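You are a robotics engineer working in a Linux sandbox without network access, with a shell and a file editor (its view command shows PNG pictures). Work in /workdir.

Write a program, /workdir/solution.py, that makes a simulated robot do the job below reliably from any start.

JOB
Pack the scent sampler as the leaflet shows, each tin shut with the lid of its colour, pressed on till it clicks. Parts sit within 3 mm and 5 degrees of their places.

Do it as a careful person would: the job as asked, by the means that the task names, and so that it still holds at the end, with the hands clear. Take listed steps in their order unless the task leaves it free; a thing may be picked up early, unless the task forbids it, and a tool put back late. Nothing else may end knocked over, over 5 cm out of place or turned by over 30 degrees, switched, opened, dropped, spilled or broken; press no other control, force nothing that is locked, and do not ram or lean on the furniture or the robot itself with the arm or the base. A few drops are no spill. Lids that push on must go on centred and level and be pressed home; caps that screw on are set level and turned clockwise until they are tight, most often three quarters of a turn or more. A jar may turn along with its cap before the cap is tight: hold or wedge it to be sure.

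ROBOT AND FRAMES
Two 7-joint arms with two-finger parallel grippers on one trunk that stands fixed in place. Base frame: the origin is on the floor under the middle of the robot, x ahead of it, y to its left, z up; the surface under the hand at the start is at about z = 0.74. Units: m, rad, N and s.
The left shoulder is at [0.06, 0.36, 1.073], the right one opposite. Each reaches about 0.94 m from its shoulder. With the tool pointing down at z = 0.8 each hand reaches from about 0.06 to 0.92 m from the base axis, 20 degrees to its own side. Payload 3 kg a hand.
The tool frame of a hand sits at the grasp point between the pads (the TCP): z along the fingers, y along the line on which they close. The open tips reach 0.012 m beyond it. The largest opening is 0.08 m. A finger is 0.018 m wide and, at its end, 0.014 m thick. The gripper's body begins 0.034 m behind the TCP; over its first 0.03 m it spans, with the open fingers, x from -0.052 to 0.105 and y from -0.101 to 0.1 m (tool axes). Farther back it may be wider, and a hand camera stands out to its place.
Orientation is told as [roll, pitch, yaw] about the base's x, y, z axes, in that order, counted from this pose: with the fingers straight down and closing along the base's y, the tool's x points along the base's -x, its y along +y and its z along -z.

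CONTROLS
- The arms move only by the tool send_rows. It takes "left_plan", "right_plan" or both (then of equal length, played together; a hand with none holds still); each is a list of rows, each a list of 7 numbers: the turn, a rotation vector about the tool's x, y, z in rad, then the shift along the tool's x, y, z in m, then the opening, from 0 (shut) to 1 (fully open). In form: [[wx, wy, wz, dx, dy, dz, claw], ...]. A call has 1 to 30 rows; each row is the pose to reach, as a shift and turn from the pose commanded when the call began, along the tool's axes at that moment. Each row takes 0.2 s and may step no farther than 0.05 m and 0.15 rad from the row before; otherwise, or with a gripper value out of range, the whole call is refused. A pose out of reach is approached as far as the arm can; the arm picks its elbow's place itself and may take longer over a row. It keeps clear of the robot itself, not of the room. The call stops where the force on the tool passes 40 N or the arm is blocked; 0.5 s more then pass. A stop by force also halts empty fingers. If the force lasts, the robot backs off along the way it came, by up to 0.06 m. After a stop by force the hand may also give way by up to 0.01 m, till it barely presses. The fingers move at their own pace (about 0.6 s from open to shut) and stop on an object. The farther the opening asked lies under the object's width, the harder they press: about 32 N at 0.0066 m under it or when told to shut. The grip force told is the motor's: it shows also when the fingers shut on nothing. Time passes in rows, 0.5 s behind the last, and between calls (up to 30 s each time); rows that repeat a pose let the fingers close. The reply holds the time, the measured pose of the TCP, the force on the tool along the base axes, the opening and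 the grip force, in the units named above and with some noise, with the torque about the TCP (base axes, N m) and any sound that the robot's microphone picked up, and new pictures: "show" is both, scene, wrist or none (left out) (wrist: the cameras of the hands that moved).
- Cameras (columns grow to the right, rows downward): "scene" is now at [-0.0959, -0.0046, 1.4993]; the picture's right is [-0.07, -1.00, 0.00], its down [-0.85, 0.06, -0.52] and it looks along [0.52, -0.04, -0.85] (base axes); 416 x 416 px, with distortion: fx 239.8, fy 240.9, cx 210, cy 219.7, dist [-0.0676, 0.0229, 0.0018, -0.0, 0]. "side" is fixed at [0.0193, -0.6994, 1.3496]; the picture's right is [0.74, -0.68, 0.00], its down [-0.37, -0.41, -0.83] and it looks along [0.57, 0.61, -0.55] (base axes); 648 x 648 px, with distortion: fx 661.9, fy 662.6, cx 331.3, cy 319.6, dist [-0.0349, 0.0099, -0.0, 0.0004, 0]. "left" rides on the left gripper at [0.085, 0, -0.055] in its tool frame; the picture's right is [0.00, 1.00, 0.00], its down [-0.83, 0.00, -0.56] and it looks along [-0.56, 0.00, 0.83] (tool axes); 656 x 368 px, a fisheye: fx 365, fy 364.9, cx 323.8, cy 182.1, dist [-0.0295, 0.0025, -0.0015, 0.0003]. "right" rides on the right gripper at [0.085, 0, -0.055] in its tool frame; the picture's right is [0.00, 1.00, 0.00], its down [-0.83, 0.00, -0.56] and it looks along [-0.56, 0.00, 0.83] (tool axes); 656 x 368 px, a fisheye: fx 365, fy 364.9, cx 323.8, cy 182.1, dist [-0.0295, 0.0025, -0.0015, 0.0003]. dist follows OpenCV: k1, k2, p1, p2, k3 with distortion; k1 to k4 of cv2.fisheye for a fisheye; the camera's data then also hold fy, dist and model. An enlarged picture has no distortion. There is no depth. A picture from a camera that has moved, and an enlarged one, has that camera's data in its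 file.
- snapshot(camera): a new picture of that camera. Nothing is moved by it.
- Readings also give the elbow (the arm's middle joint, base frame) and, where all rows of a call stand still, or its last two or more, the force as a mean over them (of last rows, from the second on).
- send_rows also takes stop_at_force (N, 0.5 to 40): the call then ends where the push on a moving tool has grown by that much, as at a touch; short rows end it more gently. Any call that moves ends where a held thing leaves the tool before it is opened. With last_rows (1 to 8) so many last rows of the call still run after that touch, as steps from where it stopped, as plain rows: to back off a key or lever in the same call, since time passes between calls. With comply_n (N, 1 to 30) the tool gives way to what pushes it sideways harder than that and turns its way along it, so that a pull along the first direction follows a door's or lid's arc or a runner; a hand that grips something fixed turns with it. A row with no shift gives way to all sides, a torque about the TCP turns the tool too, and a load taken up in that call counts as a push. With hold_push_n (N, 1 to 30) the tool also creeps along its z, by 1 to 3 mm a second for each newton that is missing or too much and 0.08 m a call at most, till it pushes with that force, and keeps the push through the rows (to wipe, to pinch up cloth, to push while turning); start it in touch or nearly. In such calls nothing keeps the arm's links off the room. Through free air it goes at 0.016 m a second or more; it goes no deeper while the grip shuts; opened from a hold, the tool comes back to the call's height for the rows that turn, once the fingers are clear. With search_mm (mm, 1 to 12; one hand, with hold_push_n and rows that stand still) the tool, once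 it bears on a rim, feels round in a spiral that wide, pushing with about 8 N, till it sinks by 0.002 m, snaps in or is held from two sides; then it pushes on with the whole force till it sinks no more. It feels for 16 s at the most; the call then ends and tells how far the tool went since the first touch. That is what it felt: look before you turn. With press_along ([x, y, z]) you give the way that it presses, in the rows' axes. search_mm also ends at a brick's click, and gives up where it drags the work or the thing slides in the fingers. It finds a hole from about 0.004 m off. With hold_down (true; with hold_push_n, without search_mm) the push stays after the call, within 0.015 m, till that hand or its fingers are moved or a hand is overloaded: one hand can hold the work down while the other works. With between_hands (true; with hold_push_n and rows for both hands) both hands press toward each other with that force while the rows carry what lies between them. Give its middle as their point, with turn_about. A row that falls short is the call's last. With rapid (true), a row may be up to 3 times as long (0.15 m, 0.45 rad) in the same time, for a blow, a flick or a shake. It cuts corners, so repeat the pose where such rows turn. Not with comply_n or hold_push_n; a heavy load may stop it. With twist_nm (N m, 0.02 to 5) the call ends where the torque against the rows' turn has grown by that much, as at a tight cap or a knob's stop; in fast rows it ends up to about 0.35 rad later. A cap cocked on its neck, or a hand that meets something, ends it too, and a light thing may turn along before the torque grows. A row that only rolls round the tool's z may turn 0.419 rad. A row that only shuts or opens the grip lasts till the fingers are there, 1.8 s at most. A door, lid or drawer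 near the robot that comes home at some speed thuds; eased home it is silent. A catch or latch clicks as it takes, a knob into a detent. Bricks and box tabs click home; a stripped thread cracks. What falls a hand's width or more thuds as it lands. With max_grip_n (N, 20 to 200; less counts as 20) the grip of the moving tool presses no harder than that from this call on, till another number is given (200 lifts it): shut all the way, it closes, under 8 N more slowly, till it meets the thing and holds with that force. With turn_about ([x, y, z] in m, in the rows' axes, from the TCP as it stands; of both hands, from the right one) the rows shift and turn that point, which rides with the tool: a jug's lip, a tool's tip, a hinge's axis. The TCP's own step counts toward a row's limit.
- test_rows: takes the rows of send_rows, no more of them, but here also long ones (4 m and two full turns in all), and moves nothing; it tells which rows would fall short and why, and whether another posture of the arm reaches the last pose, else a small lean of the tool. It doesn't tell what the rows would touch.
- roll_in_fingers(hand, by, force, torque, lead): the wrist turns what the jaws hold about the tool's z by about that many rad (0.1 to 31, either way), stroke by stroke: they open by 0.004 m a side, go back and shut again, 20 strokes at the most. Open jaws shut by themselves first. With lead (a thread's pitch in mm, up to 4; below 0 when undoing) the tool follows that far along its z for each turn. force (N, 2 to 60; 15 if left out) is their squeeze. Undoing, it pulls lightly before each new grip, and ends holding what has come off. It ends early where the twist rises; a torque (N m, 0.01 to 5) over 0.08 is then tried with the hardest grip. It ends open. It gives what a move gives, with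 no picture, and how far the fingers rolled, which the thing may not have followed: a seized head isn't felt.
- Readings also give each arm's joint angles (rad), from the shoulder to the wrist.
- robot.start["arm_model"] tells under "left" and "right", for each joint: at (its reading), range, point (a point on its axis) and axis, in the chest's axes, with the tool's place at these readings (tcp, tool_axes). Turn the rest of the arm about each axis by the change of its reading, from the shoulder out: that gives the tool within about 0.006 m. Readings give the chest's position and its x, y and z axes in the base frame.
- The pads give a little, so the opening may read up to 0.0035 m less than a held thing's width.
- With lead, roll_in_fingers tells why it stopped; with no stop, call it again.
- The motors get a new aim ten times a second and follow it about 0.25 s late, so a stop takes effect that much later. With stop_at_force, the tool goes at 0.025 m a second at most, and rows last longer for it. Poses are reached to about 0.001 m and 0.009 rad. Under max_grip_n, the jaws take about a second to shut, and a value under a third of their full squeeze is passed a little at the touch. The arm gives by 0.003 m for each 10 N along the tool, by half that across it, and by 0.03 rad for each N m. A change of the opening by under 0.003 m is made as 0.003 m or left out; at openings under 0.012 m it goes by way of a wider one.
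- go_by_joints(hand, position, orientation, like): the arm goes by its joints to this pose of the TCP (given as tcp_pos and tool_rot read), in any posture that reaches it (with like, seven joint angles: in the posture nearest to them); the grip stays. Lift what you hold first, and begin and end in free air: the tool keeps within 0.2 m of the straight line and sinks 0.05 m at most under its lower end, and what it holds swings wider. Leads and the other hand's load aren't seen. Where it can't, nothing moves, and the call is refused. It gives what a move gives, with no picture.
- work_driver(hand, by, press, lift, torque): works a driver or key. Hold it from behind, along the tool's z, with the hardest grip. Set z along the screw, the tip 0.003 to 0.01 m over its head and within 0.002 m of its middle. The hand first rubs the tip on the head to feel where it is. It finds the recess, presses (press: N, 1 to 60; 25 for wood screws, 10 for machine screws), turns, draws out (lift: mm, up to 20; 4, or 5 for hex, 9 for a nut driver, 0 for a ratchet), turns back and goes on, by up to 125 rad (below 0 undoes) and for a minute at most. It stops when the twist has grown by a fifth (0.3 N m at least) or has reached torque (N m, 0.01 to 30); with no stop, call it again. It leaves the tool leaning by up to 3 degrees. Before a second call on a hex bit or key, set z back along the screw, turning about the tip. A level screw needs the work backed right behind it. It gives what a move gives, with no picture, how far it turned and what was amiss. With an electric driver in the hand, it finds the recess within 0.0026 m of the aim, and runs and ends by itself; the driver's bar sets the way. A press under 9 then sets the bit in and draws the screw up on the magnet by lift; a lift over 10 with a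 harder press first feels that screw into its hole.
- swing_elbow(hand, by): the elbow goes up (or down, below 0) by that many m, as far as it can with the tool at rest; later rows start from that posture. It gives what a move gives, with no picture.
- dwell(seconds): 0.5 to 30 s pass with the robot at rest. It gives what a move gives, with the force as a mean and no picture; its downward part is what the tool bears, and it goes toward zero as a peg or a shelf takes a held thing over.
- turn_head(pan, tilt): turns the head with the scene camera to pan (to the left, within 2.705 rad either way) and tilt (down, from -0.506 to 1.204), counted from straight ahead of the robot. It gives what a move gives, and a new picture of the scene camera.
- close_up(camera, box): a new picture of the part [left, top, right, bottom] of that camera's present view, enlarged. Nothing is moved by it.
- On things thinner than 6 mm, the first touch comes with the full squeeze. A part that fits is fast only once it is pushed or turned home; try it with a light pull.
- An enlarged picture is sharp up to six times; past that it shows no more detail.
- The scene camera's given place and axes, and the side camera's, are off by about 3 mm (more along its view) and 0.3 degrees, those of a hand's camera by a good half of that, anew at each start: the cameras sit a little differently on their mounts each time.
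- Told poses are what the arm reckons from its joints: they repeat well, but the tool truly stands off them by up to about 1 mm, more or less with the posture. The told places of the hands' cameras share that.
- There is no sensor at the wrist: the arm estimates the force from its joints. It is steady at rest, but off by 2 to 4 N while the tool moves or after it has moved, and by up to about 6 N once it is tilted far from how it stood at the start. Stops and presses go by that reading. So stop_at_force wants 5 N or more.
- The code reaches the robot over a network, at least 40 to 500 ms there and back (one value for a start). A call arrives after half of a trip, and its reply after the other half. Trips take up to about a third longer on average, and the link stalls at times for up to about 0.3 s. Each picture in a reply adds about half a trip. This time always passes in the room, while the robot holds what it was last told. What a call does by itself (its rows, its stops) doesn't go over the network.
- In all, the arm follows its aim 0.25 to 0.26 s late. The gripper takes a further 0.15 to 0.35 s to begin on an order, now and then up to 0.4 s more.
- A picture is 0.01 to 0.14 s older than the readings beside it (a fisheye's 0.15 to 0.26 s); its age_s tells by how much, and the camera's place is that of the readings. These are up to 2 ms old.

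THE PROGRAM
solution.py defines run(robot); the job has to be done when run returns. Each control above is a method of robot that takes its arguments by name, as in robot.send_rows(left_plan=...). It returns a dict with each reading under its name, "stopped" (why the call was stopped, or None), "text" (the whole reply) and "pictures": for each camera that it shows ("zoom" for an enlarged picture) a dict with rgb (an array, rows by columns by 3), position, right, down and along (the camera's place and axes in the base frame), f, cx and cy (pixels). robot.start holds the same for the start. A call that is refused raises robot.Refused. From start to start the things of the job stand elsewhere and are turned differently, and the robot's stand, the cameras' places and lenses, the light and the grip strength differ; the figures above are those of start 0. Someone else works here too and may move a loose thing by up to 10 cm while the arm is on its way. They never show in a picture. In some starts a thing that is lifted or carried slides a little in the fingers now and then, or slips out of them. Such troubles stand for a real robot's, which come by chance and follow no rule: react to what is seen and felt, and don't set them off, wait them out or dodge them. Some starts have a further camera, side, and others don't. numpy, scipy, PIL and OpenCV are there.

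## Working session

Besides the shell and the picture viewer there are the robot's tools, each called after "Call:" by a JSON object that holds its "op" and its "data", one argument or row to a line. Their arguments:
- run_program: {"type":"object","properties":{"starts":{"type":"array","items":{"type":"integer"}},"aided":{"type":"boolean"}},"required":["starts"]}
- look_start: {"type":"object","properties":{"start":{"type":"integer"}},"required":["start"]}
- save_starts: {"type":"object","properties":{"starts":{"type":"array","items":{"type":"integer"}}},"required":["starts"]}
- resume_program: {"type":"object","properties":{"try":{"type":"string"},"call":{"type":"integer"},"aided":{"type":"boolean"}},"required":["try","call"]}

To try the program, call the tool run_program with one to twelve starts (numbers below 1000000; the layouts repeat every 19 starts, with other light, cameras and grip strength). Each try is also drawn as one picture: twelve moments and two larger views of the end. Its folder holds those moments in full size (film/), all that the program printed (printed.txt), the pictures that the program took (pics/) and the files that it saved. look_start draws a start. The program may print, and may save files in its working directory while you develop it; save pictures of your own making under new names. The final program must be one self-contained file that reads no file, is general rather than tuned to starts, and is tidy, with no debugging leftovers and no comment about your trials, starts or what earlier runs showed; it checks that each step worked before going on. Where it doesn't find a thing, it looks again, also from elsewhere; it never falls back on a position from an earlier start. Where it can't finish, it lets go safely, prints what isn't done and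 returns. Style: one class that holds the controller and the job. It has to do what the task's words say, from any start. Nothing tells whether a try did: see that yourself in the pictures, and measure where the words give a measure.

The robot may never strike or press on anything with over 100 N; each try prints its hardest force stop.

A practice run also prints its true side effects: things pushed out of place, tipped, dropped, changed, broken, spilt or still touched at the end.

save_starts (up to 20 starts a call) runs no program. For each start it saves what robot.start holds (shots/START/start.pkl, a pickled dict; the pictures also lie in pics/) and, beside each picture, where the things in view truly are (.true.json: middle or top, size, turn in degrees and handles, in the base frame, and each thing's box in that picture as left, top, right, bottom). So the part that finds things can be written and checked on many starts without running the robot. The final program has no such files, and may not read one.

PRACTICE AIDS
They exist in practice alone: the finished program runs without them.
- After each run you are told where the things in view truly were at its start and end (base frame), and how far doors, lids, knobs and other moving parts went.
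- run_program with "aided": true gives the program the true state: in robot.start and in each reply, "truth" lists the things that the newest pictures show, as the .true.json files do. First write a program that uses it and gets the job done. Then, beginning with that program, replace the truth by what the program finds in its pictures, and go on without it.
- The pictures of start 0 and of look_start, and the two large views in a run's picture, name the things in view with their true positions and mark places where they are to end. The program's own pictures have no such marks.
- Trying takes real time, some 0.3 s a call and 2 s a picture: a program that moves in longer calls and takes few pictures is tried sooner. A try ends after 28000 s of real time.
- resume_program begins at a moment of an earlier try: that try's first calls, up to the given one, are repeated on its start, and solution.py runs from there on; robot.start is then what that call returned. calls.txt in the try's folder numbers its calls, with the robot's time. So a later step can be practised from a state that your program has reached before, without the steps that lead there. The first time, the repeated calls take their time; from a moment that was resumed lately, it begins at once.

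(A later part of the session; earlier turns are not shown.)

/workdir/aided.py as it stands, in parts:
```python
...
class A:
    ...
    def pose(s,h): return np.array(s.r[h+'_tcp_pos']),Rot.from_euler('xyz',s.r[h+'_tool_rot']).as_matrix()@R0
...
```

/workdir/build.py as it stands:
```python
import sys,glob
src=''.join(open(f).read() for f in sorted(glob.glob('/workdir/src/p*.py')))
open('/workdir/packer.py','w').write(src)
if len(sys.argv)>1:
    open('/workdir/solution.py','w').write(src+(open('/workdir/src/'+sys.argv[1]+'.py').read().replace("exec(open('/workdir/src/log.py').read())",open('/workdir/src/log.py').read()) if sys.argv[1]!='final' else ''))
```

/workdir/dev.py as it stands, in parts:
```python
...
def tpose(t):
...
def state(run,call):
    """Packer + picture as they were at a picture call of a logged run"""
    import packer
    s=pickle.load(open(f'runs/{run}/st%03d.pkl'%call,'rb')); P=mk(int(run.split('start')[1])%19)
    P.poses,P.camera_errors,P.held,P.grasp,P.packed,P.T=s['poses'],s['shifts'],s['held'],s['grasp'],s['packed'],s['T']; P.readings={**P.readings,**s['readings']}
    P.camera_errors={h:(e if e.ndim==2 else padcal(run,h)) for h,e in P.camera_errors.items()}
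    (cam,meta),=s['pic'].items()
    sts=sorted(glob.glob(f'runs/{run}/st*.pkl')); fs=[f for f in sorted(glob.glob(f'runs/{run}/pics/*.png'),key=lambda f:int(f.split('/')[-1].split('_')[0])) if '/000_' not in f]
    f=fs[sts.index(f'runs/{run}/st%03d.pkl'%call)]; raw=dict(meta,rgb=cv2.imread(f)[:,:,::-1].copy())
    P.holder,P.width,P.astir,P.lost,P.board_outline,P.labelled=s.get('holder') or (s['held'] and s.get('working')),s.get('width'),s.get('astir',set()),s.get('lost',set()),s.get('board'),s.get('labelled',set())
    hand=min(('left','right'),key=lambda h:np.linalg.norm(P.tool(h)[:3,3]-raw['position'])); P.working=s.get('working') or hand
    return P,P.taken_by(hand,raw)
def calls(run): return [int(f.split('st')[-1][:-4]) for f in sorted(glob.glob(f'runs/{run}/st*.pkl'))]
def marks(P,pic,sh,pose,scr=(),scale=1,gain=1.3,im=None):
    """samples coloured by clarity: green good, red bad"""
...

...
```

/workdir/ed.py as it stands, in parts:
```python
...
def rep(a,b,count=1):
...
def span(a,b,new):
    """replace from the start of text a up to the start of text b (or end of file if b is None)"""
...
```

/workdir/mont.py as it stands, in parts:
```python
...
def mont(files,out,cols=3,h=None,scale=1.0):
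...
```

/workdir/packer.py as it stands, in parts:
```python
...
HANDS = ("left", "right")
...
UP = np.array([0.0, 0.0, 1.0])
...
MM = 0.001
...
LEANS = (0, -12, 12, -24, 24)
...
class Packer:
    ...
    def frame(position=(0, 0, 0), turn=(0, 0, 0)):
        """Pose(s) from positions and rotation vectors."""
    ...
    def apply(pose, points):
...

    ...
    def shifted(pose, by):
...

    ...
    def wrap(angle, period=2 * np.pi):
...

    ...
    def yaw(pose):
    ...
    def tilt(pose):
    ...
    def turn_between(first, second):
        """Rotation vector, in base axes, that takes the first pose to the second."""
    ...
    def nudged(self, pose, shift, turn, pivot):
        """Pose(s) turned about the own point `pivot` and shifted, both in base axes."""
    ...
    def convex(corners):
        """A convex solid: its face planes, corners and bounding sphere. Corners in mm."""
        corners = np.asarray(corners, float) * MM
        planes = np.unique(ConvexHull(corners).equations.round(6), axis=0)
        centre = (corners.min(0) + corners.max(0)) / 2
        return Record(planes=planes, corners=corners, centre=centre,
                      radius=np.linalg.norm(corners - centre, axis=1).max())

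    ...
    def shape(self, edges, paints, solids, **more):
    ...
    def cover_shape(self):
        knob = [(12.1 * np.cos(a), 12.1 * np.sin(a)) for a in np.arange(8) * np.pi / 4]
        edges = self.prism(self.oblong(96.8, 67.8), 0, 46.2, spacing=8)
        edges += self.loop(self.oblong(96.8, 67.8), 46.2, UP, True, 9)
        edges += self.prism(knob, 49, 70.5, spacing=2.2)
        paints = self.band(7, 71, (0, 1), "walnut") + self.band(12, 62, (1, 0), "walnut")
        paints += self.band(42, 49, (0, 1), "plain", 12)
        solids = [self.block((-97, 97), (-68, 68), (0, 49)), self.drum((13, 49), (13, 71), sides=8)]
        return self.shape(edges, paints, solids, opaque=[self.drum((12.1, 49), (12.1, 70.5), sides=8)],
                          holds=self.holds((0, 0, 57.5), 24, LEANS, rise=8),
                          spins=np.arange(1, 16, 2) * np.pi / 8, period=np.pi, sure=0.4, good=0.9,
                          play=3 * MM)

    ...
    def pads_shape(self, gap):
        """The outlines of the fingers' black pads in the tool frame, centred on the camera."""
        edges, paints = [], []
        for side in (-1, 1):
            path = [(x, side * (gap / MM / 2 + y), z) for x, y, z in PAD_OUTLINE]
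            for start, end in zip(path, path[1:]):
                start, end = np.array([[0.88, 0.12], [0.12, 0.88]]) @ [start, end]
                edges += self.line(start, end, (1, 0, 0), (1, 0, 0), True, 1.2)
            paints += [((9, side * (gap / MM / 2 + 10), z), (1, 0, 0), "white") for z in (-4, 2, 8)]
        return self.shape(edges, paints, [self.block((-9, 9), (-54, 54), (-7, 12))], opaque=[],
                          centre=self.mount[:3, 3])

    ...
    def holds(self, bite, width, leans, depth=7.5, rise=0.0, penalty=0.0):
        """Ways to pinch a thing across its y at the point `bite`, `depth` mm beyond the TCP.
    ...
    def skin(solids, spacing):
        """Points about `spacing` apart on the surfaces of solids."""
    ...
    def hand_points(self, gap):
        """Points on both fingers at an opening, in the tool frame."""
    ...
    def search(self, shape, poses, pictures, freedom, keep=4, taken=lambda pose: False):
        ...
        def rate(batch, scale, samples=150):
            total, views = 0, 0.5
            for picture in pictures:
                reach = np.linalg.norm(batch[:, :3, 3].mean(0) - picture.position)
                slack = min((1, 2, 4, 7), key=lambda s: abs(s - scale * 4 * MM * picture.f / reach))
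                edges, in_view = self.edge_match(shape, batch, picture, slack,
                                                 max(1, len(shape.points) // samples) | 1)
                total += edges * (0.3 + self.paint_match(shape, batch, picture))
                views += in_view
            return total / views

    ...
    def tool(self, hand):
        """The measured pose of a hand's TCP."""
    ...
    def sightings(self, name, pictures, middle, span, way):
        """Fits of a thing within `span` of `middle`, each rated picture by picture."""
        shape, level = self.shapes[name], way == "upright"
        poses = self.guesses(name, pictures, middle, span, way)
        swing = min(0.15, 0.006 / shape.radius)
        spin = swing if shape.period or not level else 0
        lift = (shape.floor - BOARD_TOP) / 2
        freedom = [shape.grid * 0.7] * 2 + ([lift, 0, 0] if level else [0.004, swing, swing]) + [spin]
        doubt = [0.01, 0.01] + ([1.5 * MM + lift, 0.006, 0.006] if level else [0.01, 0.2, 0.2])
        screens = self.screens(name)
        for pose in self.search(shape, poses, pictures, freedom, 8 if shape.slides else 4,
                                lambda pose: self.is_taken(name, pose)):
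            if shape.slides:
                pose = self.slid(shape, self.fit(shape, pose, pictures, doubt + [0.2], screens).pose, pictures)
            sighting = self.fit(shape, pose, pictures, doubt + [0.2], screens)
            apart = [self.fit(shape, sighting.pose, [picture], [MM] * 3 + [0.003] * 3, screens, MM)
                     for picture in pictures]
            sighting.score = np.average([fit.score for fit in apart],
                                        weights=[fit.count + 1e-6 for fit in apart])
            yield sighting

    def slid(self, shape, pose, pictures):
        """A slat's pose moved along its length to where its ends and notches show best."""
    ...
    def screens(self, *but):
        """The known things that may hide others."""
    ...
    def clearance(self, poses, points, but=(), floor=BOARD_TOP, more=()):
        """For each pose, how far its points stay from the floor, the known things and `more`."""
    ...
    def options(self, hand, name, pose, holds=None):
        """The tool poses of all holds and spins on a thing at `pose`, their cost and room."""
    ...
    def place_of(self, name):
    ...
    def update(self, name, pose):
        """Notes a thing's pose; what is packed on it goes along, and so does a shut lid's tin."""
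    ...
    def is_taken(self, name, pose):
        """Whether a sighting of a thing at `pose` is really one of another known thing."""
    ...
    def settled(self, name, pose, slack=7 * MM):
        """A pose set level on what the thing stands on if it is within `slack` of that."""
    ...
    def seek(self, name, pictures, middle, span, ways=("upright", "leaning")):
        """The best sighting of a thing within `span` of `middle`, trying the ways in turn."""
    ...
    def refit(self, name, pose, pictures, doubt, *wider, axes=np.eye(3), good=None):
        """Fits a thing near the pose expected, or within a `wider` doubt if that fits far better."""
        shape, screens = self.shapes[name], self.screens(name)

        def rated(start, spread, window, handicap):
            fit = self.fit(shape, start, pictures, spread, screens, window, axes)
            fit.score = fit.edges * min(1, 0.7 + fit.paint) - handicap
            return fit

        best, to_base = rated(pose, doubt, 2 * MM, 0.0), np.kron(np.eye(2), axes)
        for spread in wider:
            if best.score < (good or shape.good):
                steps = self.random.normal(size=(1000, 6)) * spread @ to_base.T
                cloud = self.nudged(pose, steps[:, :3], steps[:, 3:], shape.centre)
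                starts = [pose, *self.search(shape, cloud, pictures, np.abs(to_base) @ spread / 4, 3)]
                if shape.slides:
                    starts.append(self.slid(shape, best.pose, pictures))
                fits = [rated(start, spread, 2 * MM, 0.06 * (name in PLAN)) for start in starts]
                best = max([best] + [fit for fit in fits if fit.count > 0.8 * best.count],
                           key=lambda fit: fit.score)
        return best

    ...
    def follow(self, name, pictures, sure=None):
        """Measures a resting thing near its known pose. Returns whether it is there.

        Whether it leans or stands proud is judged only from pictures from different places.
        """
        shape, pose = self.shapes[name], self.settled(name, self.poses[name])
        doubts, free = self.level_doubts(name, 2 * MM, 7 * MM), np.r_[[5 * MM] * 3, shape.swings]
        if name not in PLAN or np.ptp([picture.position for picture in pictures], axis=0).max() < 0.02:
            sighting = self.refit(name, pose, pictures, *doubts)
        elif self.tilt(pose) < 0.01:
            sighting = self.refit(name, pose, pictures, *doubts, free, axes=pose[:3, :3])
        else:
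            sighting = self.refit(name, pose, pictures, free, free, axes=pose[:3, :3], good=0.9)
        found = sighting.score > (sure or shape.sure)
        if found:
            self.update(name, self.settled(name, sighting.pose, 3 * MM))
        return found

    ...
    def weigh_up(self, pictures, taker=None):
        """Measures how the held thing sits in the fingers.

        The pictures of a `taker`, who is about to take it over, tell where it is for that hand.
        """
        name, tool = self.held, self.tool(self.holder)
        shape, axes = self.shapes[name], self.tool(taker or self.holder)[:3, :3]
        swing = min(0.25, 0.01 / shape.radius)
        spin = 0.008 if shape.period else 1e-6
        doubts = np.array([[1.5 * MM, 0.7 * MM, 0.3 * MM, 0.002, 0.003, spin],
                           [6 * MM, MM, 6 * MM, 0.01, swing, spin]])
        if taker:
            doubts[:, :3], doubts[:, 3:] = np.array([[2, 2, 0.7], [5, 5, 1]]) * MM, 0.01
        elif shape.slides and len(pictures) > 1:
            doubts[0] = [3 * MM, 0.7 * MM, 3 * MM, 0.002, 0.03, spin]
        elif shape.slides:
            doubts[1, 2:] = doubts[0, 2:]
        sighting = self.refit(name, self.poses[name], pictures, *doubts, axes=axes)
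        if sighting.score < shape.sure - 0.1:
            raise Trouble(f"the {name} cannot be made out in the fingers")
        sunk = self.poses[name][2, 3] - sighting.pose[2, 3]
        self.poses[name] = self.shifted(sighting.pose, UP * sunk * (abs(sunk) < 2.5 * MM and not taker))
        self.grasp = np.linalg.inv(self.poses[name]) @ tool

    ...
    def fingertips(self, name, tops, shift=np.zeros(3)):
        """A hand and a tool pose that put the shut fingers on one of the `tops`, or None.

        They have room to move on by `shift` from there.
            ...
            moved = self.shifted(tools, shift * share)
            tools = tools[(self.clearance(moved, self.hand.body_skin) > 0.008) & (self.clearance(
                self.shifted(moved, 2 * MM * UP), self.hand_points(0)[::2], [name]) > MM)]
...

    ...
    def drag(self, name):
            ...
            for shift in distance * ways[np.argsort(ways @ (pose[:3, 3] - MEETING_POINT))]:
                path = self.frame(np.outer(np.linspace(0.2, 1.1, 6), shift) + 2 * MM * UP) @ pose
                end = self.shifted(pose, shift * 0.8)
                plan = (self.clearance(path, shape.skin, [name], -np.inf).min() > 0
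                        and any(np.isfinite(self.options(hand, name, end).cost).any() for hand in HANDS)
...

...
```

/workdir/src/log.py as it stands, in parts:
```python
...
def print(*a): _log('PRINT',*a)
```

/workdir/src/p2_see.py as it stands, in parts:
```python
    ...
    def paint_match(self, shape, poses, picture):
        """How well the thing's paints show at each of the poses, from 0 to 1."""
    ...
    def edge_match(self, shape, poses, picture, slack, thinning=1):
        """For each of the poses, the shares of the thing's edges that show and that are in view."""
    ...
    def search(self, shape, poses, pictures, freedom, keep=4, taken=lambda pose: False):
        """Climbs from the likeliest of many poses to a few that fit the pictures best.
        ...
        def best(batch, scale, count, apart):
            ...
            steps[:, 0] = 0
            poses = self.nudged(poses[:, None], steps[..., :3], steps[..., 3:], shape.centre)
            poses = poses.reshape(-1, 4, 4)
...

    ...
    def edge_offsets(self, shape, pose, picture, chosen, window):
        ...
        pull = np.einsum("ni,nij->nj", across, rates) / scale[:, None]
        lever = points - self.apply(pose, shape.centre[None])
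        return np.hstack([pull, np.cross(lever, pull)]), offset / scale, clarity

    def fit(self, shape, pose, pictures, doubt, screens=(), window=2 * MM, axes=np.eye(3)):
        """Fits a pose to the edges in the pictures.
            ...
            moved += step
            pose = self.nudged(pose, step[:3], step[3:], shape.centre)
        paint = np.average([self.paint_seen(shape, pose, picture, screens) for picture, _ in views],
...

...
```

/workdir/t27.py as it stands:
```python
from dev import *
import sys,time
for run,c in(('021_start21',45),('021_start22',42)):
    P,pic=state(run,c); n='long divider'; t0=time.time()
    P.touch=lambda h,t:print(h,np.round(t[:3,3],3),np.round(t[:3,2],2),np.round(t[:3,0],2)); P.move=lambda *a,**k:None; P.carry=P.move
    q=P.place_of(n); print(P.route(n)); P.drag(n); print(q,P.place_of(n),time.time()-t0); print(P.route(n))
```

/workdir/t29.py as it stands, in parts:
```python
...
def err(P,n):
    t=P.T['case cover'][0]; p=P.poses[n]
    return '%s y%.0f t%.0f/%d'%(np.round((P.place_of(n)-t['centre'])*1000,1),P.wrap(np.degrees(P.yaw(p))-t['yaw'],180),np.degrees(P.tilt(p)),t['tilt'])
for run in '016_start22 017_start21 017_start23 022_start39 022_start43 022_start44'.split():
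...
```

```bash
cd /workdir && grep "pink tin" truth19.txt | sed -n 6p; sed -i "s/    return P,P.taken_by(hand,raw)/    P.holder=P.holder or (P.held and hand)\n    return P,P.taken_by(hand,raw)/" dev.py; cat > t30.py <<'E'
from dev import *
import sys,time,packer
run=sys.argv[1]
cs=calls(run)[2:6]; pics=[state(run,c)[1] for c in cs]; P,_=state(run,cs[-1]); P.poses={}; P.lost=set(['leaflet','case',*packer.PLAN])
for n in ['leaflet','case',*list(packer.PLAN)[:3]]:
    r=P.seek(n,pics,*(((0.85,-0.1),(0.25,0.35)) if n=='leaflet' else packer.WORKING_AREA),['upright'])
    if 'short' in n:
        for s in P.sightings(n,pics,*packer.WORKING_AREA,'upright'): print(n,'%.2f %.2f %.2f'%(s.score,s.edges,s.paint),s.count,np.round(s.pose[:3,3]*1000,1),np.round(np.degrees(P.yaw(s.pose))),P.is_taken(n,s.pose))
    P.update(n,r.pose); P.lost.discard(n)
print(P.T['short divider'])
E
python t29.py & python t30.py 022_start38; wait
```

```text
   pink tin [0.714, 0.269, 0.765] [0.048, 0.048, 0.036] -106.0 22 [0.737, 0.793]
016_start22 488 grip ['0.82'] [ 1.  -1.2  0.9] y0 t0/0
016_start22 490 grip ['0.85'] [-0.2 -0.5  1.1] y1 t0/0
016_start22 497 held ['0.72'] [-0.8  0.3  0.7] y1 t0/0
016_start22 507 loc ['0.86', '0.79', '0.84'] [0.  0.6 0.5] y0 t0/0
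016_start22 510 grip ['0.82'] [-0.5 -0.1  0.9] y0 t0/0
016_start22 516 held ['0.71'] [-0.1 -0.1 -0.3] y1 t0/0
016_start22 526 loc ['0.87', '0.82', '0.84'] [0.1 0.2 0.5] y0 t0/0
016_start22 529 grip ['0.82'] [-0.3 -0.4  0.9] y0 t0/0
016_start22 535 held ['0.73'] [ 0.  -0.4  0.3] y1 t0/0
016_start22 545 loc ['0.87', '0.84', '0.84'] [0.6 0.5 0.5] y0 t0/0
016_start22 548 grip ['0.81'] [0.1 0.  0.9] y0 t0/0
016_start22 554 held ['0.73'] [ 0.1 -0.2  0.5] y1 t0/0
016_start22 564 loc ['0.85', '0.76', '0.81'] [ 1.3 -0.4  0.5] y0 t0/0
017_start21 478 loc ['0.74', '0.77', '0.78'] [0.2 1.9 0.5] y-0 t0/0
017_start21 481 grip ['0.83'] [0.1 1.2 1. ] y-0 t0/0
017_start21 487 held ['0.66'] [ 0.2  1.1 -0.8] y0 t0/0
017_start21 497 loc ['0.73', '0.65', '0.73'] [-0.7  2.1  0.5] y0 t0/0
017_start23 445 loc ['0.78', '0.75', '0.79'] [1.6 0.4 0.5] y0 t0/0
017_start23 448 grip ['0.83'] [0.4 1.2 1.2] y-0 t0/0
017_start23 455 held ['0.59'] [-0.2 -0.8 -0.1] y-0 t0/0
017_start23 465 loc ['0.87', '0.58', '0.76'] [ 1.5 -0.4  0.5] y0 t0/0
022_start39 445 loc ['0.43', '0.49', '0.62'] [ 0.1 -1.1 -1.7] y-0 t5/5
022_start39 448 grip ['0.44'] [ 0.8 -1.   2.4] y-1 t0/5
022_start39 455 held ['0.60'] [ 0.4  2.3 -7.9] y-4 t2/3
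022_start39 460 held ['0.56'] [ 1.1  1.4 -1.6] y-3 t1/0
022_start39 465 held ['0.58'] [ 0.3  0.2 -1.3] y-3 t2/0
022_start39 470 held ['0.55'] [ 1.3  2.5 -2.7] y-3 t1/0
022_start39 474 held ['0.62'] [-0.3  0.  -1. ] y-3 t1/0
022_start39 491 loc ['0.84', '0.82', '0.83'] [-0.2 -1.9  0.5] y0 t0/0
022_start39 494 grip ['0.84'] [-0.5 -0.6  0.4] y0 t0/0
022_start39 500 held ['0.73'] [-0.3  0.2 -0.1] y-0 t1/1
022_start39 510 loc ['0.86', '0.77', '0.82'] [-0.6 -1.3  0.5] y0 t0/0
022_start43 480 loc ['0.81', '0.79', '0.80'] [-0.9  0.8  0.5] y0 t0/0
022_start43 483 grip ['0.80'] [-0.8  0.5  0.7] y0 t0/0
022_start43 489 held ['0.69'] [-0.7 -0.3 -0.1] y0 t0/0
022_start43 492 held ['0.70'] [-0.7 -0.2 -0.5] y0 t0/0
022_start43 502 loc ['0.84', '0.72', '0.78'] [-1.   0.3  0.5] y-0 t0/0
022_start44 494 loc ['0.68', '0.75', '0.72'] [ 1.  -1.5  0.5] y0 t0/0
022_start44 497 grip ['0.59'] [ 0.2 -0.8 -0.1] y-0 t0/0
022_start44 503 held ['0.62'] [ 0.3 -0.5  0.8] y0 t0/0
022_start44 513 loc ['0.67', '0.76', '0.72'] [ 1.  -1.   0.5] y-0 t0/0
first short divider 0.77 0.69 0.96 191 [ 449.8 -365.5  757.3] 90.0 False
first short divider 0.78 0.69 0.96 191 [ 449.7 -365.5  757.3] 90.0 False
first short divider 0.78 0.69 0.96 191 [ 449.7 -365.6  757.2] 90.0 False
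first short divider 0.79 0.66 0.96 200 [ 449.  -368.3  743. ] 90.0 False
first short divider 0.68 0.73 0.86 188 [ 408.1 -367.2  759. ] 89.0 False
first short divider 0.61 0.60 0.81 191 [ 452.  -365.7  756.9] 89.0 False
first short divider 0.58 0.70 0.66 194 [ 405.8 -380.1  746.1] 89.0 False
first short divider 0.61 0.60 0.80 189 [ 452.7 -357.4  765.4] 89.0 False
second short divider 0.67 0.73 0.86 188 [ 408.1 -367.2  759. ] 89.0 False
second short divider 0.58 0.71 0.66 194 [ 405.9 -379.9  746.5] 89.0 False
second short divider 0.60 0.59 0.96 189 [ 410.3 -367.2  758.8] 92.0 False
second short divider 0.67 0.60 0.96 194 [ 410.4 -362.3  756.6] 91.0 False
second short divider 0.67 0.73 0.86 188 [ 408.1 -367.2  759. ] 89.0 False
second short divider 0.38 0.40 0.79 145 [ 774.8 -570.4  759.2] 127.0 False
second short divider 0.35 0.37 0.62 155 [ 785.  -585.8  753.1] 128.0 False
second short divider 0.41 0.40 0.97 496 [ 740.2 -284.8  756.6] 94.0 False
[{'name': 'short divider', 'centre': [0.413, -0.362, 0.769], 'size': [0.118, 0.004, 0.022], 'yaw': -90.0, 'tilt': 0, 'foot_top_z': [0.758, 0.78]}, {'name': 'short divider', 'centre': [0.453, -0.362, 0.769], 'size': [0.118, 0.004, 0.022], 'yaw': -90.0, 'tilt': 0, 'foot_top_z': [0.758, 0.78]}]
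```

```bash
cd /workdir && cat > e14.py <<'E'
from ed import *
span('''        elif self.tilt(pose) < 0.01:
            sighting = self.refit(name, pose, pictures, *doubts, free''','        found = sighting.score','''        else:
            level = self.settled(name, pose, 0.05)
            sighting = self.refit(name, level, pictures, *doubts, free, axes=level[:3, :3])
            if self.tilt(pose) > 0.01:
                sighting.score += 0.04 * (self.tilt(sighting.pose) < 0.01)
                sighting = max(self.refit(name, pose, pictures, free, free, axes=pose[:3, :3], good=0.9),
                               sighting, key=lambda fit: fit.score)
''')
rep('''                           [6 * MM, MM, 6 * MM, 0.01, swing, spin]])
''','''                           [6 * MM, MM, 6 * MM, 0.01, swing, spin]])
        if name == "cover":
            doubts[1, [3, 5]] = 0.03
''')
E
python e14.py; python build.py; python t29.py | grep -E "held|start39"; cat > t31.py <<'E'
from dev import *
import sys,time,packer
P,pic=state('021_start22',42); n='long divider'
im=np.full((700,900,3),255,np.uint8)
def px(p): return (int(450-p[1]*1000),int(700-(p[0]-0.25)*1000))
for k,pose in P.poses.items():
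    for s in P.shapes[k].solids:
        cv2.polylines(im,[cv2.convexHull(np.array([px(c) for c in P.apply(pose,s.corners)]))],True,(0,0,255) if k==n else (0,0,0))
cv2.imwrite('v/b.png',im); print(P.poses[n].round(3))
mont([im,pic.rgb[:,:,::-1].astype(np.uint8)],'v/a.png',2,scale=0.7)
E
python t31.py
```

```text
016_start22 497 held ['0.72'] [-0.8  0.3  0.7] y1 t0/0
016_start22 516 held ['0.71'] [-0.1 -0.1 -0.3] y1 t0/0
016_start22 535 held ['0.73'] [ 0.  -0.4  0.3] y1 t0/0
016_start22 554 held ['0.73'] [ 0.1 -0.2  0.5] y1 t0/0
017_start21 487 held ['0.66'] [ 0.2  1.1 -0.8] y0 t0/0
017_start23 455 held ['0.59'] [-0.2 -0.8 -0.1] y-0 t0/0
022_start39 445 loc ['0.43', '0.49', '0.62'] [ 0.1 -1.1 -1.7] y-0 t5/5
022_start39 448 grip ['0.44'] [ 0.8 -1.   2.4] y-1 t0/5
022_start39 455 held ['0.57'] [0.6 1.3 0.8] y-1 t7/3
022_start39 460 held ['0.58'] [-3.8 -2.3  1.5] y-3 t6/0
022_start39 465 held ['0.72'] [-1.1 -1.2 -0.4] y-0 t0/0
022_start39 470 held ['0.55'] [-4.6 -3.3  1.6] y-2 t5/0
022_start39 474 held ['0.61'] [-0.3 -1.3 10.2] y-4 t1/0
022_start39 491 loc ['0.84', '0.82', '0.83'] [-0.2 -1.9  0.5] y0 t0/0
022_start39 494 grip ['0.84'] [-0.5 -0.6  0.4] y0 t0/0
022_start39 500 held ['0.73'] [-0.3  0.2 -0.1] y-0 t1/1
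022_start39 510 loc ['0.86', '0.77', '0.82'] [-0.6 -1.3  0.5] y0 t0/0
022_start43 489 held ['0.69'] [-0.7 -0.3 -0.1] y0 t0/0
022_start43 492 held ['0.70'] [-0.7 -0.2 -0.5] y0 t0/0
022_start44 503 held ['0.62'] [ 0.3 -0.5  0.8] y0 t0/0
[[ 0.973 -0.009 -0.229  0.6  ]
 [-0.229 -0.038 -0.973 -0.118]
 [-0.     0.999 -0.039  0.753]
 [ 0.     0.     0.     1.   ]]
```

View /workdir/v/a.png

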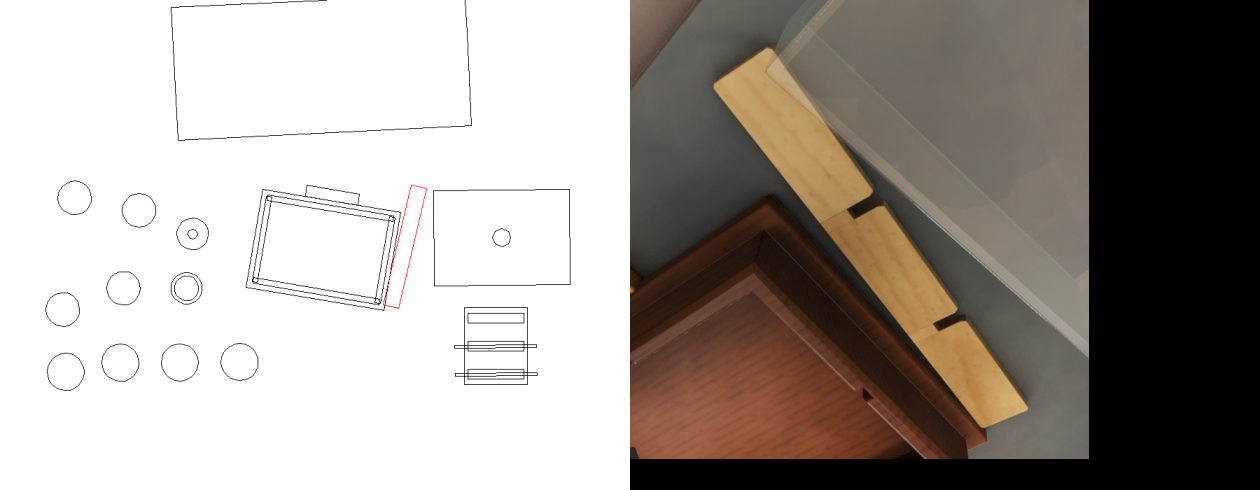

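```bash
cd /workdir && cat > e15.py <<'E'
from ed import *
rep("steps = self.random.normal(size=(1000, 6)) * spread @ to_base.T","steps = self.random.normal(size=(2, 3000, 6)).prod(0) * spread @ to_base.T")
rep("np.abs(to_base) @ spread / 4, 3)]","np.abs(to_base) @ spread / 4)]")
rep('''                path = self.frame(np.outer(np.linspace(0.2, 1.1, 6), shift) + 2 * MM * UP) @ pose
''','''                path = self.frame(np.outer(np.linspace(0, 1.1, 7), shift) + 2 * MM * UP) @ pose
                rooms = self.clearance(path, shape.skin, [name], -np.inf)
''')
rep("plan = (self.clearance(path, shape.skin, [name], -np.inf).min() > 0","plan = (rooms.min() > min(0, rooms[0]) - MM")
E
python e15.py; python build.py; python t29.py | grep -E "held|start39" & python t27.py; wait
```

```text
None
right [ 0.737 -0.235  0.771] [ 0.05 -0.2  -0.98] [ 0.23 -0.95  0.21]
[ 0.71178962 -0.24327018  0.75513778] [ 0.63409046 -0.26231856  0.75513778] 2.5849735736846924
namespace(cost=np.float64(-0.353549830175958), first=namespace(hand='right', width=0.022, room=np.float64(0.004136562347412109), grasp=array([[ 1.00000000e+00, -1.74596670e-17, -1.22401708e-16,
         6.16000000e-02],
       [-1.21838972e-16, -2.22805983e-16, -1.00000000e+00,
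         9.00000000e-03],
       [ 1.31632273e-17,  1.00000000e+00, -2.22146517e-16,
         1.10000000e-02],
       [ 0.00000000e+00,  0.00000000e+00,  0.00000000e+00,
         1.00000000e+00]])), final=True, room=np.float64(0.00999998115003109), end=array([[ 3.71602176e-03,  9.99993096e-01,  8.26253216e-19,
         6.71358551e-01],
       [-9.99993096e-01,  3.71602176e-03, -1.74567172e-17,
        -9.17831173e-02],
       [-1.31632273e-17, -1.01911808e-19,  1.00000000e+00,
         7.60000000e-01],
       [ 0.00000000e+00,  0.00000000e+00,  0.00000000e+00,
         1.00000000e+00]]), second=namespace(hand='left', width=0.004, grasp=array([[-1.00000000e+00,  2.44866388e-16,  1.74596670e-17,
        -1.50000000e-02],
       [ 2.44303652e-16,  1.00000000e+00,  7.61377970e-19,
         1.92603158e-17],
       [-1.31632273e-17,  1.01911808e-19, -1.00000000e+00,
         2.20000000e-02],
       [ 0.00000000e+00,  0.00000000e+00,  0.00000000e+00,
         1.00000000e+00]])), meeting=array([[-0.61748804,  0.68355188, -0.3891855 ,  0.47428104],
       [-0.77255021, -0.62007042,  0.1366706 , -0.00150338],
       [-0.14790097,  0.3850578 ,  0.91096421,  0.98997939],
       [ 0.        ,  0.        ,  0.        ,  1.        ]]))
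None
016_start22 497 held ['0.72'] [-0.8  0.3  0.7] y1 t0/0
016_start22 516 held ['0.71'] [-0.1 -0.1 -0.3] y1 t0/0
016_start22 535 held ['0.73'] [ 0.  -0.4  0.3] y1 t0/0
016_start22 554 held ['0.73'] [ 0.1 -0.2  0.5] y1 t0/0
017_start21 487 held ['0.66'] [ 0.2  1.1 -0.8] y0 t0/0
017_start23 455 held ['0.59'] [-0.2 -0.8 -0.1] y-0 t0/0
022_start39 445 loc ['0.42', '0.49', '0.61'] [ 0.3 -1.1 -1.7] y-0 t5/5
022_start39 448 grip ['0.44'] [ 0.8 -1.   2.4] y-1 t0/5
022_start39 455 held ['0.54'] [  1.4   4.1 -13.2] y-5 t7/3
022_start39 460 held ['0.71'] [-0.3 -1.3  0. ] y-0 t0/0
022_start39 465 held ['0.62'] [-2.9 -6.   2.6] y-4 t2/0
022_start39 470 held ['0.53'] [-1.  -2.3 -1. ] y-4 t8/0
022_start39 474 held ['0.61'] [-0.3 -1.3 10.2] y-4 t1/0
022_start39 491 loc ['0.84', '0.82', '0.83'] [-0.2 -1.9  0.5] y0 t0/0
022_start39 494 grip ['0.84'] [-0.5 -0.6  0.4] y0 t0/0
022_start39 500 held ['0.73'] [-0.3  0.2 -0.1] y-0 t1/1
022_start39 510 loc ['0.86', '0.77', '0.82'] [-0.6 -1.3  0.5] y0 t0/0
022_start43 489 held ['0.69'] [-0.7 -0.3 -0.1] y0 t0/0
022_start43 492 held ['0.70'] [-0.7 -0.2 -0.5] y0 t0/0
022_start44 503 held ['0.62'] [ 0.3 -0.5  0.8] y0 t0/0Traceback (most recent call last):
  File "/workdir/t27.py", line 6, in <module>
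    q=P.place_of(n); print(P.route(n)); P.drag(n); print(q,P.place_of(n),time.time()-t0); print(P.route(n))
                                        ~~~~~~^^^
  File "/workdir/packer.py", line 1869, in drag
    raise Trouble(f"no hand can get at the {name}")
packer.Trouble: no hand can get at the long divider
```

```bash
cd /workdir && cat > t32.py <<'E'
from dev import *
import sys,re,packer
MM=.001
def err(P,n,p):
    t=P.T['case cover'][0]
    return '%s y%.0f t%.0f/%d'%(np.round((P.apply(p,P.shapes[n].centre[None])[0]-t['centre'])*1000,1),P.wrap(np.degrees(P.yaw(p))-t['yaw'],180),np.degrees(P.tilt(p)),t['tilt'])
ims=[]
for c in (455,460,465,470,474):
    P,pic=state('022_start39',c); n='cover'; sh=P.shapes[n]; pose=P.poses[n]; axes=P.tool(P.holder)[:3,:3]
    poses=P.frame(-np.arange(0,20)[:,None]*[0,0,MM])@pose
    print(c,np.round(P.edge_match(sh,poses,pic,2)[0],2))
    t=P.T['case cover'][0]; tp=tpose(t); tp[:3,3]+=[-.0005,-.001,0]
    f=P.fit(sh,tp,[pic],[.002,.002,.002,.03,.03,.02],P.screens(n),axes=axes); print(f.edges,err(P,n,f.pose), np.degrees(P.turn_between(pose,f.pose))@axes,(f.pose-pose)[:3,3]@axes*1000)
    for s in(7,4,2,1): print(s,[round(float(P.edge_match(sh,q[None],pic,s)[0][0]*(0.3+P.paint_match(sh,q[None],pic)[0])),2) for q in (pose,f.pose)],end=' ')
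    print()
    ims.append(marks(P,pic,sh,f.pose,P.screens(n),gain=1.0))
mont(ims[:2],'v/a.png',2)
E
python t32.py
```

```text
455 [0.11 0.12 0.11 0.12 0.11 0.14 0.14 0.14 0.12 0.12 0.12 0.16 0.13 0.14
 0.15 0.14 0.14 0.13 0.12 0.12]
0.77763164 [-0.3 -1.2  0.4] y-0 t3/3 [-0.04298652  2.92603418 -3.87740376] [ 3.7760802   0.32247592 10.08090877]
7 [0.12, 0.36] 4 [0.1, 0.32] 2 [0.08, 0.29] 1 [0.07, 0.26] 
460 [0.12 0.12 0.11 0.12 0.14 0.13 0.15 0.15 0.13 0.12 0.13 0.15 0.16 0.13
 0.11 0.1  0.11 0.11 0.13 0.13]
0.76492894 [-0.3 -1.3  0. ] y-0 t0/0 [ 0.0228029   0.34281054 -3.8667917 ] [ 0.93814038  0.08759294 10.89803572]
7 [0.13, 0.39] 4 [0.11, 0.35] 2 [0.09, 0.31] 1 [0.07, 0.29] 
465 [0.12 0.12 0.12 0.13 0.14 0.13 0.15 0.12 0.1  0.11 0.13 0.16 0.15 0.12
 0.1  0.1  0.11 0.11 0.13 0.12]
0.7822118 [-1.  -1.2 -0.4] y-0 t0/0 [-0.08530205  0.39530731 -3.73216485] [ 0.67974963  0.17542133 10.81470267]
7 [0.13, 0.38] 4 [0.11, 0.35] 2 [0.09, 0.31] 1 [0.07, 0.29] 
470 [0.13 0.13 0.13 0.13 0.12 0.13 0.14 0.1  0.11 0.12 0.13 0.17 0.15 0.12
 0.11 0.1  0.11 0.11 0.11 0.11]
0.7587738 [-0.8 -1.2 -0.3] y-0 t0/0 [-0.11923946  0.42989001 -3.69909802] [ 0.54302946  0.19574657 10.64969616]
7 [0.14, 0.39] 4 [0.12, 0.35] 2 [0.1, 0.32] 1 [0.08, 0.29] 
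474 [0.1  0.12 0.12 0.14 0.13 0.14 0.13 0.11 0.11 0.13 0.15 0.21 0.17 0.14
 0.12 0.13 0.1  0.09 0.09 0.1 ]
0.77515024 [-1.2 -1.7  0.1] y-0 t0/0 [-0.26652686  0.55085628 -3.71616463] [ 0.97652144  0.39041501 10.07523545]
7 [0.14, 0.45] 4 [0.1, 0.41] 2 [0.07, 0.38] 1 [0.06, 0.36] 
```

View /workdir/v/a.png

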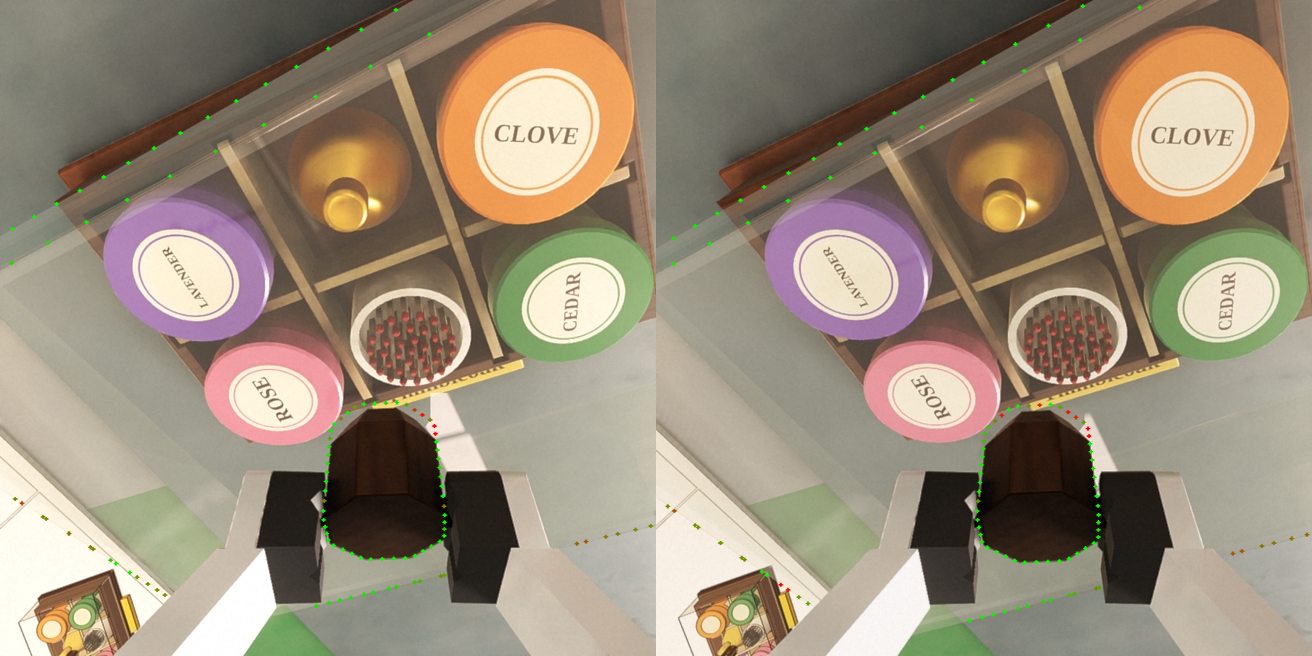

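```bash
cd /workdir && cat > e16.py <<'E'
from ed import *
rep("slack = min((1, 2, 4, 7), key=lambda s: abs(s - scale * 4 * MM * picture.f / reach))","slack = 2 ** int(np.clip(np.log2(scale * 4 * MM * picture.f / reach) + 0.4, 0, 4))")
E
python e16.py; python build.py; time python t29.py | grep -E "held|start39" & cat > t33.py <<'E'
from dev import *
import packer
from packer import *
P,pic=state('021_start22',42); name='long divider'; self=P
shape, pose = self.shapes[name], self.poses[name]
middles = self.place_of(name) + np.outer([0, -0.3, 0.3, -0.6, 0.6], pose[:3, 0]) * shape.radius
cloud = self.apply(pose, self.skin(shape.solids, 3 * MM))
tops = [(*middle[:2], cloud[np.linalg.norm((cloud - middle)[:, :2], axis=1) < 0.01, 2].max()) for middle in middles]
for d in (0.05,0.08,0.12,.16):
  for a in (np.pi,np.pi*.95,np.pi*.9):
    a=P.yaw(pose)+a; shift=d*np.array([np.cos(a),np.sin(a),0])
    path = self.frame(np.outer(np.linspace(0, 1.1, 7), shift) + 2 * MM * UP) @ pose
    rooms = self.clearance(path, shape.skin, [name], -np.inf); end = self.shifted(pose, shift * 0.8)
    print(d,round(a,2),np.round(rooms*1000,1),[np.isfinite(self.options(hand, name, end).cost).any() for hand in HANDS],self.fingertips(name, tops, shift) is not None)
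E
python t33.py; wait
```

```text
0.05 2.91 [-2.2 -2.3 -2.4 -2.5 -2.6 -2.1 -2.2] [np.True_, np.True_] False
0.05 2.75 [-2.2 -3.  -3.  -3.  -3.  -3.  -3. ] [np.True_, np.True_] False
0.05 2.6 [-2.2 -3.  -3.  -3.  -3.  -3.  -3. ] [np.True_, np.True_] False
0.08 2.91 [-2.2 -2.2 -2.6 -2.5 -2.4 -2.3 -2. ] [np.True_, np.True_] False
0.08 2.75 [-2.2 -3.  -3.  -3.  -3.  -3.  -3. ] [np.True_, np.True_] False
0.08 2.6 [-2.2 -3.  -3.  -3.  -3.  -3.  -3. ] [np.True_, np.True_] False
0.12 2.91 [-2.2 -2.1 -2.5 -2.4 -2.  -2.4 -2.3] [np.True_, np.True_] False
0.12 2.75 [-2.2 -3.  -3.  -3.  -3.  -3.  -3. ] [np.True_, np.True_] False
0.12 2.6 [-2.2 -3.  -3.  -3.  -3.  -3.9 -3.9] [np.True_, np.True_] False
0.16 2.91 [-2.2 -2.6 -2.4 -2.  -2.4 -2.2 -2.6] [np.True_, np.True_] False
0.16 2.75 [-2.2 -3.  -3.  -3.  -3.  -3.  -3.9] [np.True_, np.True_] False
0.16 2.6 [-2.2 -3.  -3.  -3.  -3.9 -3.9 -3.9] [np.True_, np.True_] False
016_start22 497 held ['0.72'] [-0.8  0.3  0.7] y1 t0/0
016_start22 516 held ['0.71'] [-0.1 -0.1 -0.3] y1 t0/0
016_start22 535 held ['0.73'] [ 0.  -0.4  0.3] y1 t0/0
016_start22 554 held ['0.73'] [ 0.1 -0.2  0.5] y1 t0/0
017_start21 487 held ['0.66'] [ 0.2  1.1 -0.8] y0 t0/0
017_start23 455 held ['0.59'] [-0.2 -0.8 -0.1] y-0 t0/0
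022_start39 445 loc ['0.42', '0.49', '0.62'] [ 0.3 -1.1 -1.7] y-0 t5/5
022_start39 448 grip ['0.44'] [ 0.8 -1.   2.4] y-1 t0/5
022_start39 455 held ['0.54'] [  2.    4.5 -15.8] y-5 t9/3
022_start39 460 held ['0.71'] [-0.3 -1.3  0. ] y-0 t0/0
022_start39 465 held ['0.62'] [-2.9 -6.   2.6] y-4 t2/0
022_start39 470 held ['0.56'] [ 1.6  2.2 -2.6] y-4 t2/0
022_start39 474 held ['0.61'] [-0.3 -1.3 10.2] y-4 t1/0
022_start39 491 loc ['0.84', '0.82', '0.83'] [-0.2 -1.9  0.5] y0 t0/0
022_start39 494 grip ['0.84'] [-0.5 -0.6  0.4] y0 t0/0
022_start39 500 held ['0.73'] [-0.3  0.2 -0.1] y-0 t1/1
022_start39 510 loc ['0.86', '0.77', '0.82'] [-0.6 -1.3  0.5] y0 t0/0
022_start43 489 held ['0.69'] [-0.7 -0.3 -0.1] y0 t0/0
022_start43 492 held ['0.70'] [-0.7 -0.2 -0.5] y0 t0/0
022_start44 503 held ['0.62'] [ 0.3 -0.5  0.8] y0 t0/0
real	1m30.233s
user	1m47.628s
sys	0m0.500s
```

```bash
cd /workdir && cat > t34.py <<'E'
from dev import *
import sys,re,packer
MM=.001
def err(P,n,p):
    t=P.T['case cover'][0]
    return '%s y%.0f t%.0f/%d'%(np.round((P.apply(p,P.shapes[n].centre[None])[0]-t['centre'])*1000,1),P.wrap(np.degrees(P.yaw(p))-t['yaw'],180),np.degrees(P.tilt(p)),t['tilt'])
for c in (455,465,470,474):
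    P,pic=state('022_start39',c); n='cover'; sh=P.shapes[n]; pose=P.poses[n]; axes=P.tool(P.holder)[:3,:3]; tb=np.kron(np.eye(2),axes)
    spread=np.array([6*MM,MM,6*MM,.01,.07,.03])
    for kind,div in((2,4),(2,2),(1,2),(2,1.3)):
        steps=P.random.normal(size=(kind,3000,6)).prod(0)*spread@tb.T
        cloud=P.nudged(pose,steps[:,:3],steps[:,3:],sh.centre)
        st=P.search(sh,cloud,[pic],np.abs(tb)@spread/div)
        fs=[P.fit(sh,s,[pic],spread,P.screens(n),2*MM,axes) for s in st]; f=max(fs,key=lambda f:f.edges)
        print(c,kind,div,np.round(P.edge_match(sh,st,pic,4)[0]*(0.3+P.paint_match(sh,st,pic)),2),'%.2f'%f.edges,err(P,n,f.pose))
E
python t34.py
```

```text
455 2 4 [0.3  0.28 0.24 0.18] 0.70 [ 1.   2.  -6.9] y-4 t3/3
455 2 2 [0.27 0.3  0.25 0.28] 0.66 [-5.4 -5.7 -7.3] y-5 t7/3
455 1 2 [0.31 0.23 0.25 0.2 ] 0.58 [ 0.5  3.2 -2. ] y-4 t3/3
455 2 1.3 [0.31 0.28 0.21 0.19] 0.64 [1.2 3.3 5.9] y-3 t13/3
465 2 4 [0.28 0.22 0.26 0.21] 0.62 [1.1 2.5 2.3] y-3 t19/0
465 2 2 [0.3  0.27 0.19 0.24] 0.63 [-3.7 -2.9  6.4] y-5 t19/0
465 1 2 [0.31 0.23 0.23 0.28] 0.70 [-3.1 -3.4  4.5] y-1 t13/0
465 2 1.3 [0.22 0.3  0.25 0.24] 0.68 [-2.9 -6.   2.6] y-4 t2/0
470 2 4 [0.28 0.24 0.24 0.25] 0.63 [ 0.4  0.8 -1.9] y-4 t1/0
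470 2 2 [0.31 0.23 0.27 0.21] 0.64 [-1.6  1.1  5.2] y-5 t24/0
470 1 2 [0.3  0.24 0.21 0.24] 0.68 [-3.  -3.5  4.5] y-1 t13/0
470 2 1.3 [0.33 0.26 0.26 0.25] 0.57 [-1.5  3.7 -2.1] y-2 t7/0
474 2 4 [0.37 0.23 0.19 0.22] 0.64 [ 1.1  2.4 -2.6] y-3 t1/0
474 2 2 [0.36 0.24 0.22 0.25] 0.63 [ 1.6  5.4 -4.4] y-5 t1/0
474 1 2 [0.36 0.24 0.27 0.27] 0.63 [ 0.9  2.6 -2.5] y-2 t0/0
474 2 1.3 [0.36 0.23 0.26 0.26] 0.65 [-0.6  0.6  1.7] y-1 t12/0
```

```bash
cd /workdir && cat > e17.py <<'E'
from ed import *
rep('''                if shape.slides:
                    starts.append(self.slid(shape, best.pose, pictures))
''','''                starts += [self.shifted(pose, axes[:, 2] * depth)
                           for depth in np.arange(3 * MM, 2.2 * spread[2], 3 * MM)]
                if shape.slides:
                    starts.append(self.slid(shape, best.pose, pictures))
''')
rep("cloud = self.nudged(pose, steps[:, :3], steps[:, 3:], shape.centre)","cloud = self.nudged(pose, steps[:, :3], steps[:, 3:], shape.pivot)")
rep("poses = self.nudged(poses[:, None], steps[..., :3], steps[..., 3:], shape.centre)","poses = self.nudged(poses[:, None], steps[..., :3], steps[..., 3:], shape.pivot)")
rep("lever = points - self.apply(pose, shape.centre[None])","lever = points - self.apply(pose, shape.pivot[None])")
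rep("pose = self.nudged(pose, step[:3], step[3:], shape.centre)","pose = self.nudged(pose, step[:3], step[3:], shape.pivot)")
rep("corners=corners, centre=centre,\n            radius=np.linalg.norm(corners - centre, axis=1).max(), height","corners=corners, centre=centre, pivot=centre,\n            radius=np.linalg.norm(corners - centre, axis=1).max(), height")
rep("centre=self.mount[:3, 3])","pivot=self.mount[:3, 3])")
rep("                          play=3 * MM)","                          play=3 * MM, pivot=60 * MM * UP)")
rep("doubts[1, [3, 5]] = 0.03","doubts[1, 4:] = 0.03")
rep("np.abs(to_base) @ spread / 4)]","np.abs(to_base) @ spread / 3)]")
E
python e17.py; python build.py; python t29.py | grep -E "held|start39" & cat >> t33.py <<'E'
tools=np.concatenate([self.frame(top) @ self.frame(turn=(np.arange(12)[:, None] * np.pi / 6 + self.yaw(self.poses[name])) * UP) @ hold.grasp for top in tops for hold in self.holds((0, 0, 0), 0, LEANS, 12, 9)])
print(np.round(self.clearance(tools, self.hand.body_skin).reshape(5,-1).max(1)*1000), np.round(self.clearance(self.shifted(tools, 2 * MM * UP), self.hand_points(0)[::2], [name]).reshape(5,-1).max(1)*1000,1))
E
python t33.py | tail -1; wait
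```

```text
[9. 9. 9. 9. 8.] [4.8 4.8 4.8 4.2 4.8]
016_start22 497 held ['0.73'] [-0.8  0.4  0.7] y1 t0/0
016_start22 516 held ['0.72'] [-0.1 -0.1 -0.3] y0 t0/0
016_start22 535 held ['0.72'] [-0.  -0.5  0.3] y1 t0/0
016_start22 554 held ['0.73'] [ 0.1 -0.2  0.5] y1 t0/0
017_start21 487 held ['0.66'] [ 0.2  1.1 -0.8] y0 t0/0
017_start23 455 held ['0.58'] [-0.4 -0.8 -0.1] y-0 t0/0
022_start39 445 loc ['0.41', '0.49', '0.61'] [ 0.3 -1.1 -1.7] y-0 t5/5
022_start39 448 grip ['0.45'] [ 0.8 -1.   2.4] y-1 t0/5
022_start39 455 held ['0.60'] [-4.5 -6.6 -3.3] y-4 t4/3
022_start39 460 held ['0.71'] [-0.3 -1.3  0. ] y-0 t0/0
022_start39 465 held ['0.60'] [-3.4 -6.2  2.8] y-3 t1/0
022_start39 470 held ['0.58'] [-0.3 -0.6 -0.8] y-3 t1/0
022_start39 474 held ['0.65'] [-0.9 -0.8 -0.3] y-1 t0/0
022_start39 491 loc ['0.83', '0.82', '0.83'] [-0.2 -1.9  0.5] y0 t0/0
022_start39 494 grip ['0.84'] [-0.4 -0.6  0.3] y0 t0/0
022_start39 500 held ['0.71'] [-0.6  0.1 -0.1] y-0 t1/1
022_start39 510 loc ['0.86', '0.77', '0.82'] [-0.6 -1.3  0.5] y0 t0/0
022_start43 489 held ['0.68'] [-0.7 -0.3 -0.1] y0 t0/0
022_start43 492 held ['0.70'] [-0.7 -0.2 -0.5] y0 t0/0
022_start44 503 held ['0.63'] [ 0.3 -0.5  0.8] y0 t0/0
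```

```bash
cd /workdir && cat > e18.py <<'E'
from ed import *
rep("(self.clearance(moved, self.hand.body_skin) > 0.008)","(self.clearance(moved, self.hand.body_skin) > 0.004)")
E
python e18.py; python build.py; python t27.py | cut -c1-150 | grep -v "^  "
```

```text
None
right [ 0.738 -0.235  0.771] [-0.06 -0.2  -0.98] [-0.27 -0.94  0.21]
[ 0.71178962 -0.24327018  0.75513778] [ 0.63409046 -0.26231856  0.75513778] 3.0413408279418945
namespace(cost=np.float64(-0.353549830175958), first=namespace(hand='right', width=0.022, room=np.float64(0.004136562347412109), grasp=array([[ 1.0000
None
right [ 0.624 -0.132  0.768] [-0.05 -0.2  -0.98] [-0.22 -0.95  0.21]
[ 0.59771667 -0.12866129  0.75256204] [ 0.54904503 -0.11721266  0.75256204] 4.954052209854126
namespace(cost=np.float64(0.2968342156961403), first=namespace(hand='left', width=0.022, room=np.float64(0.0013532104877982398), grasp=array([[-1.0000
```

```bash
cd /workdir && python build.py drop && python -c "import solution" && echo ok
```

```text
ok
```

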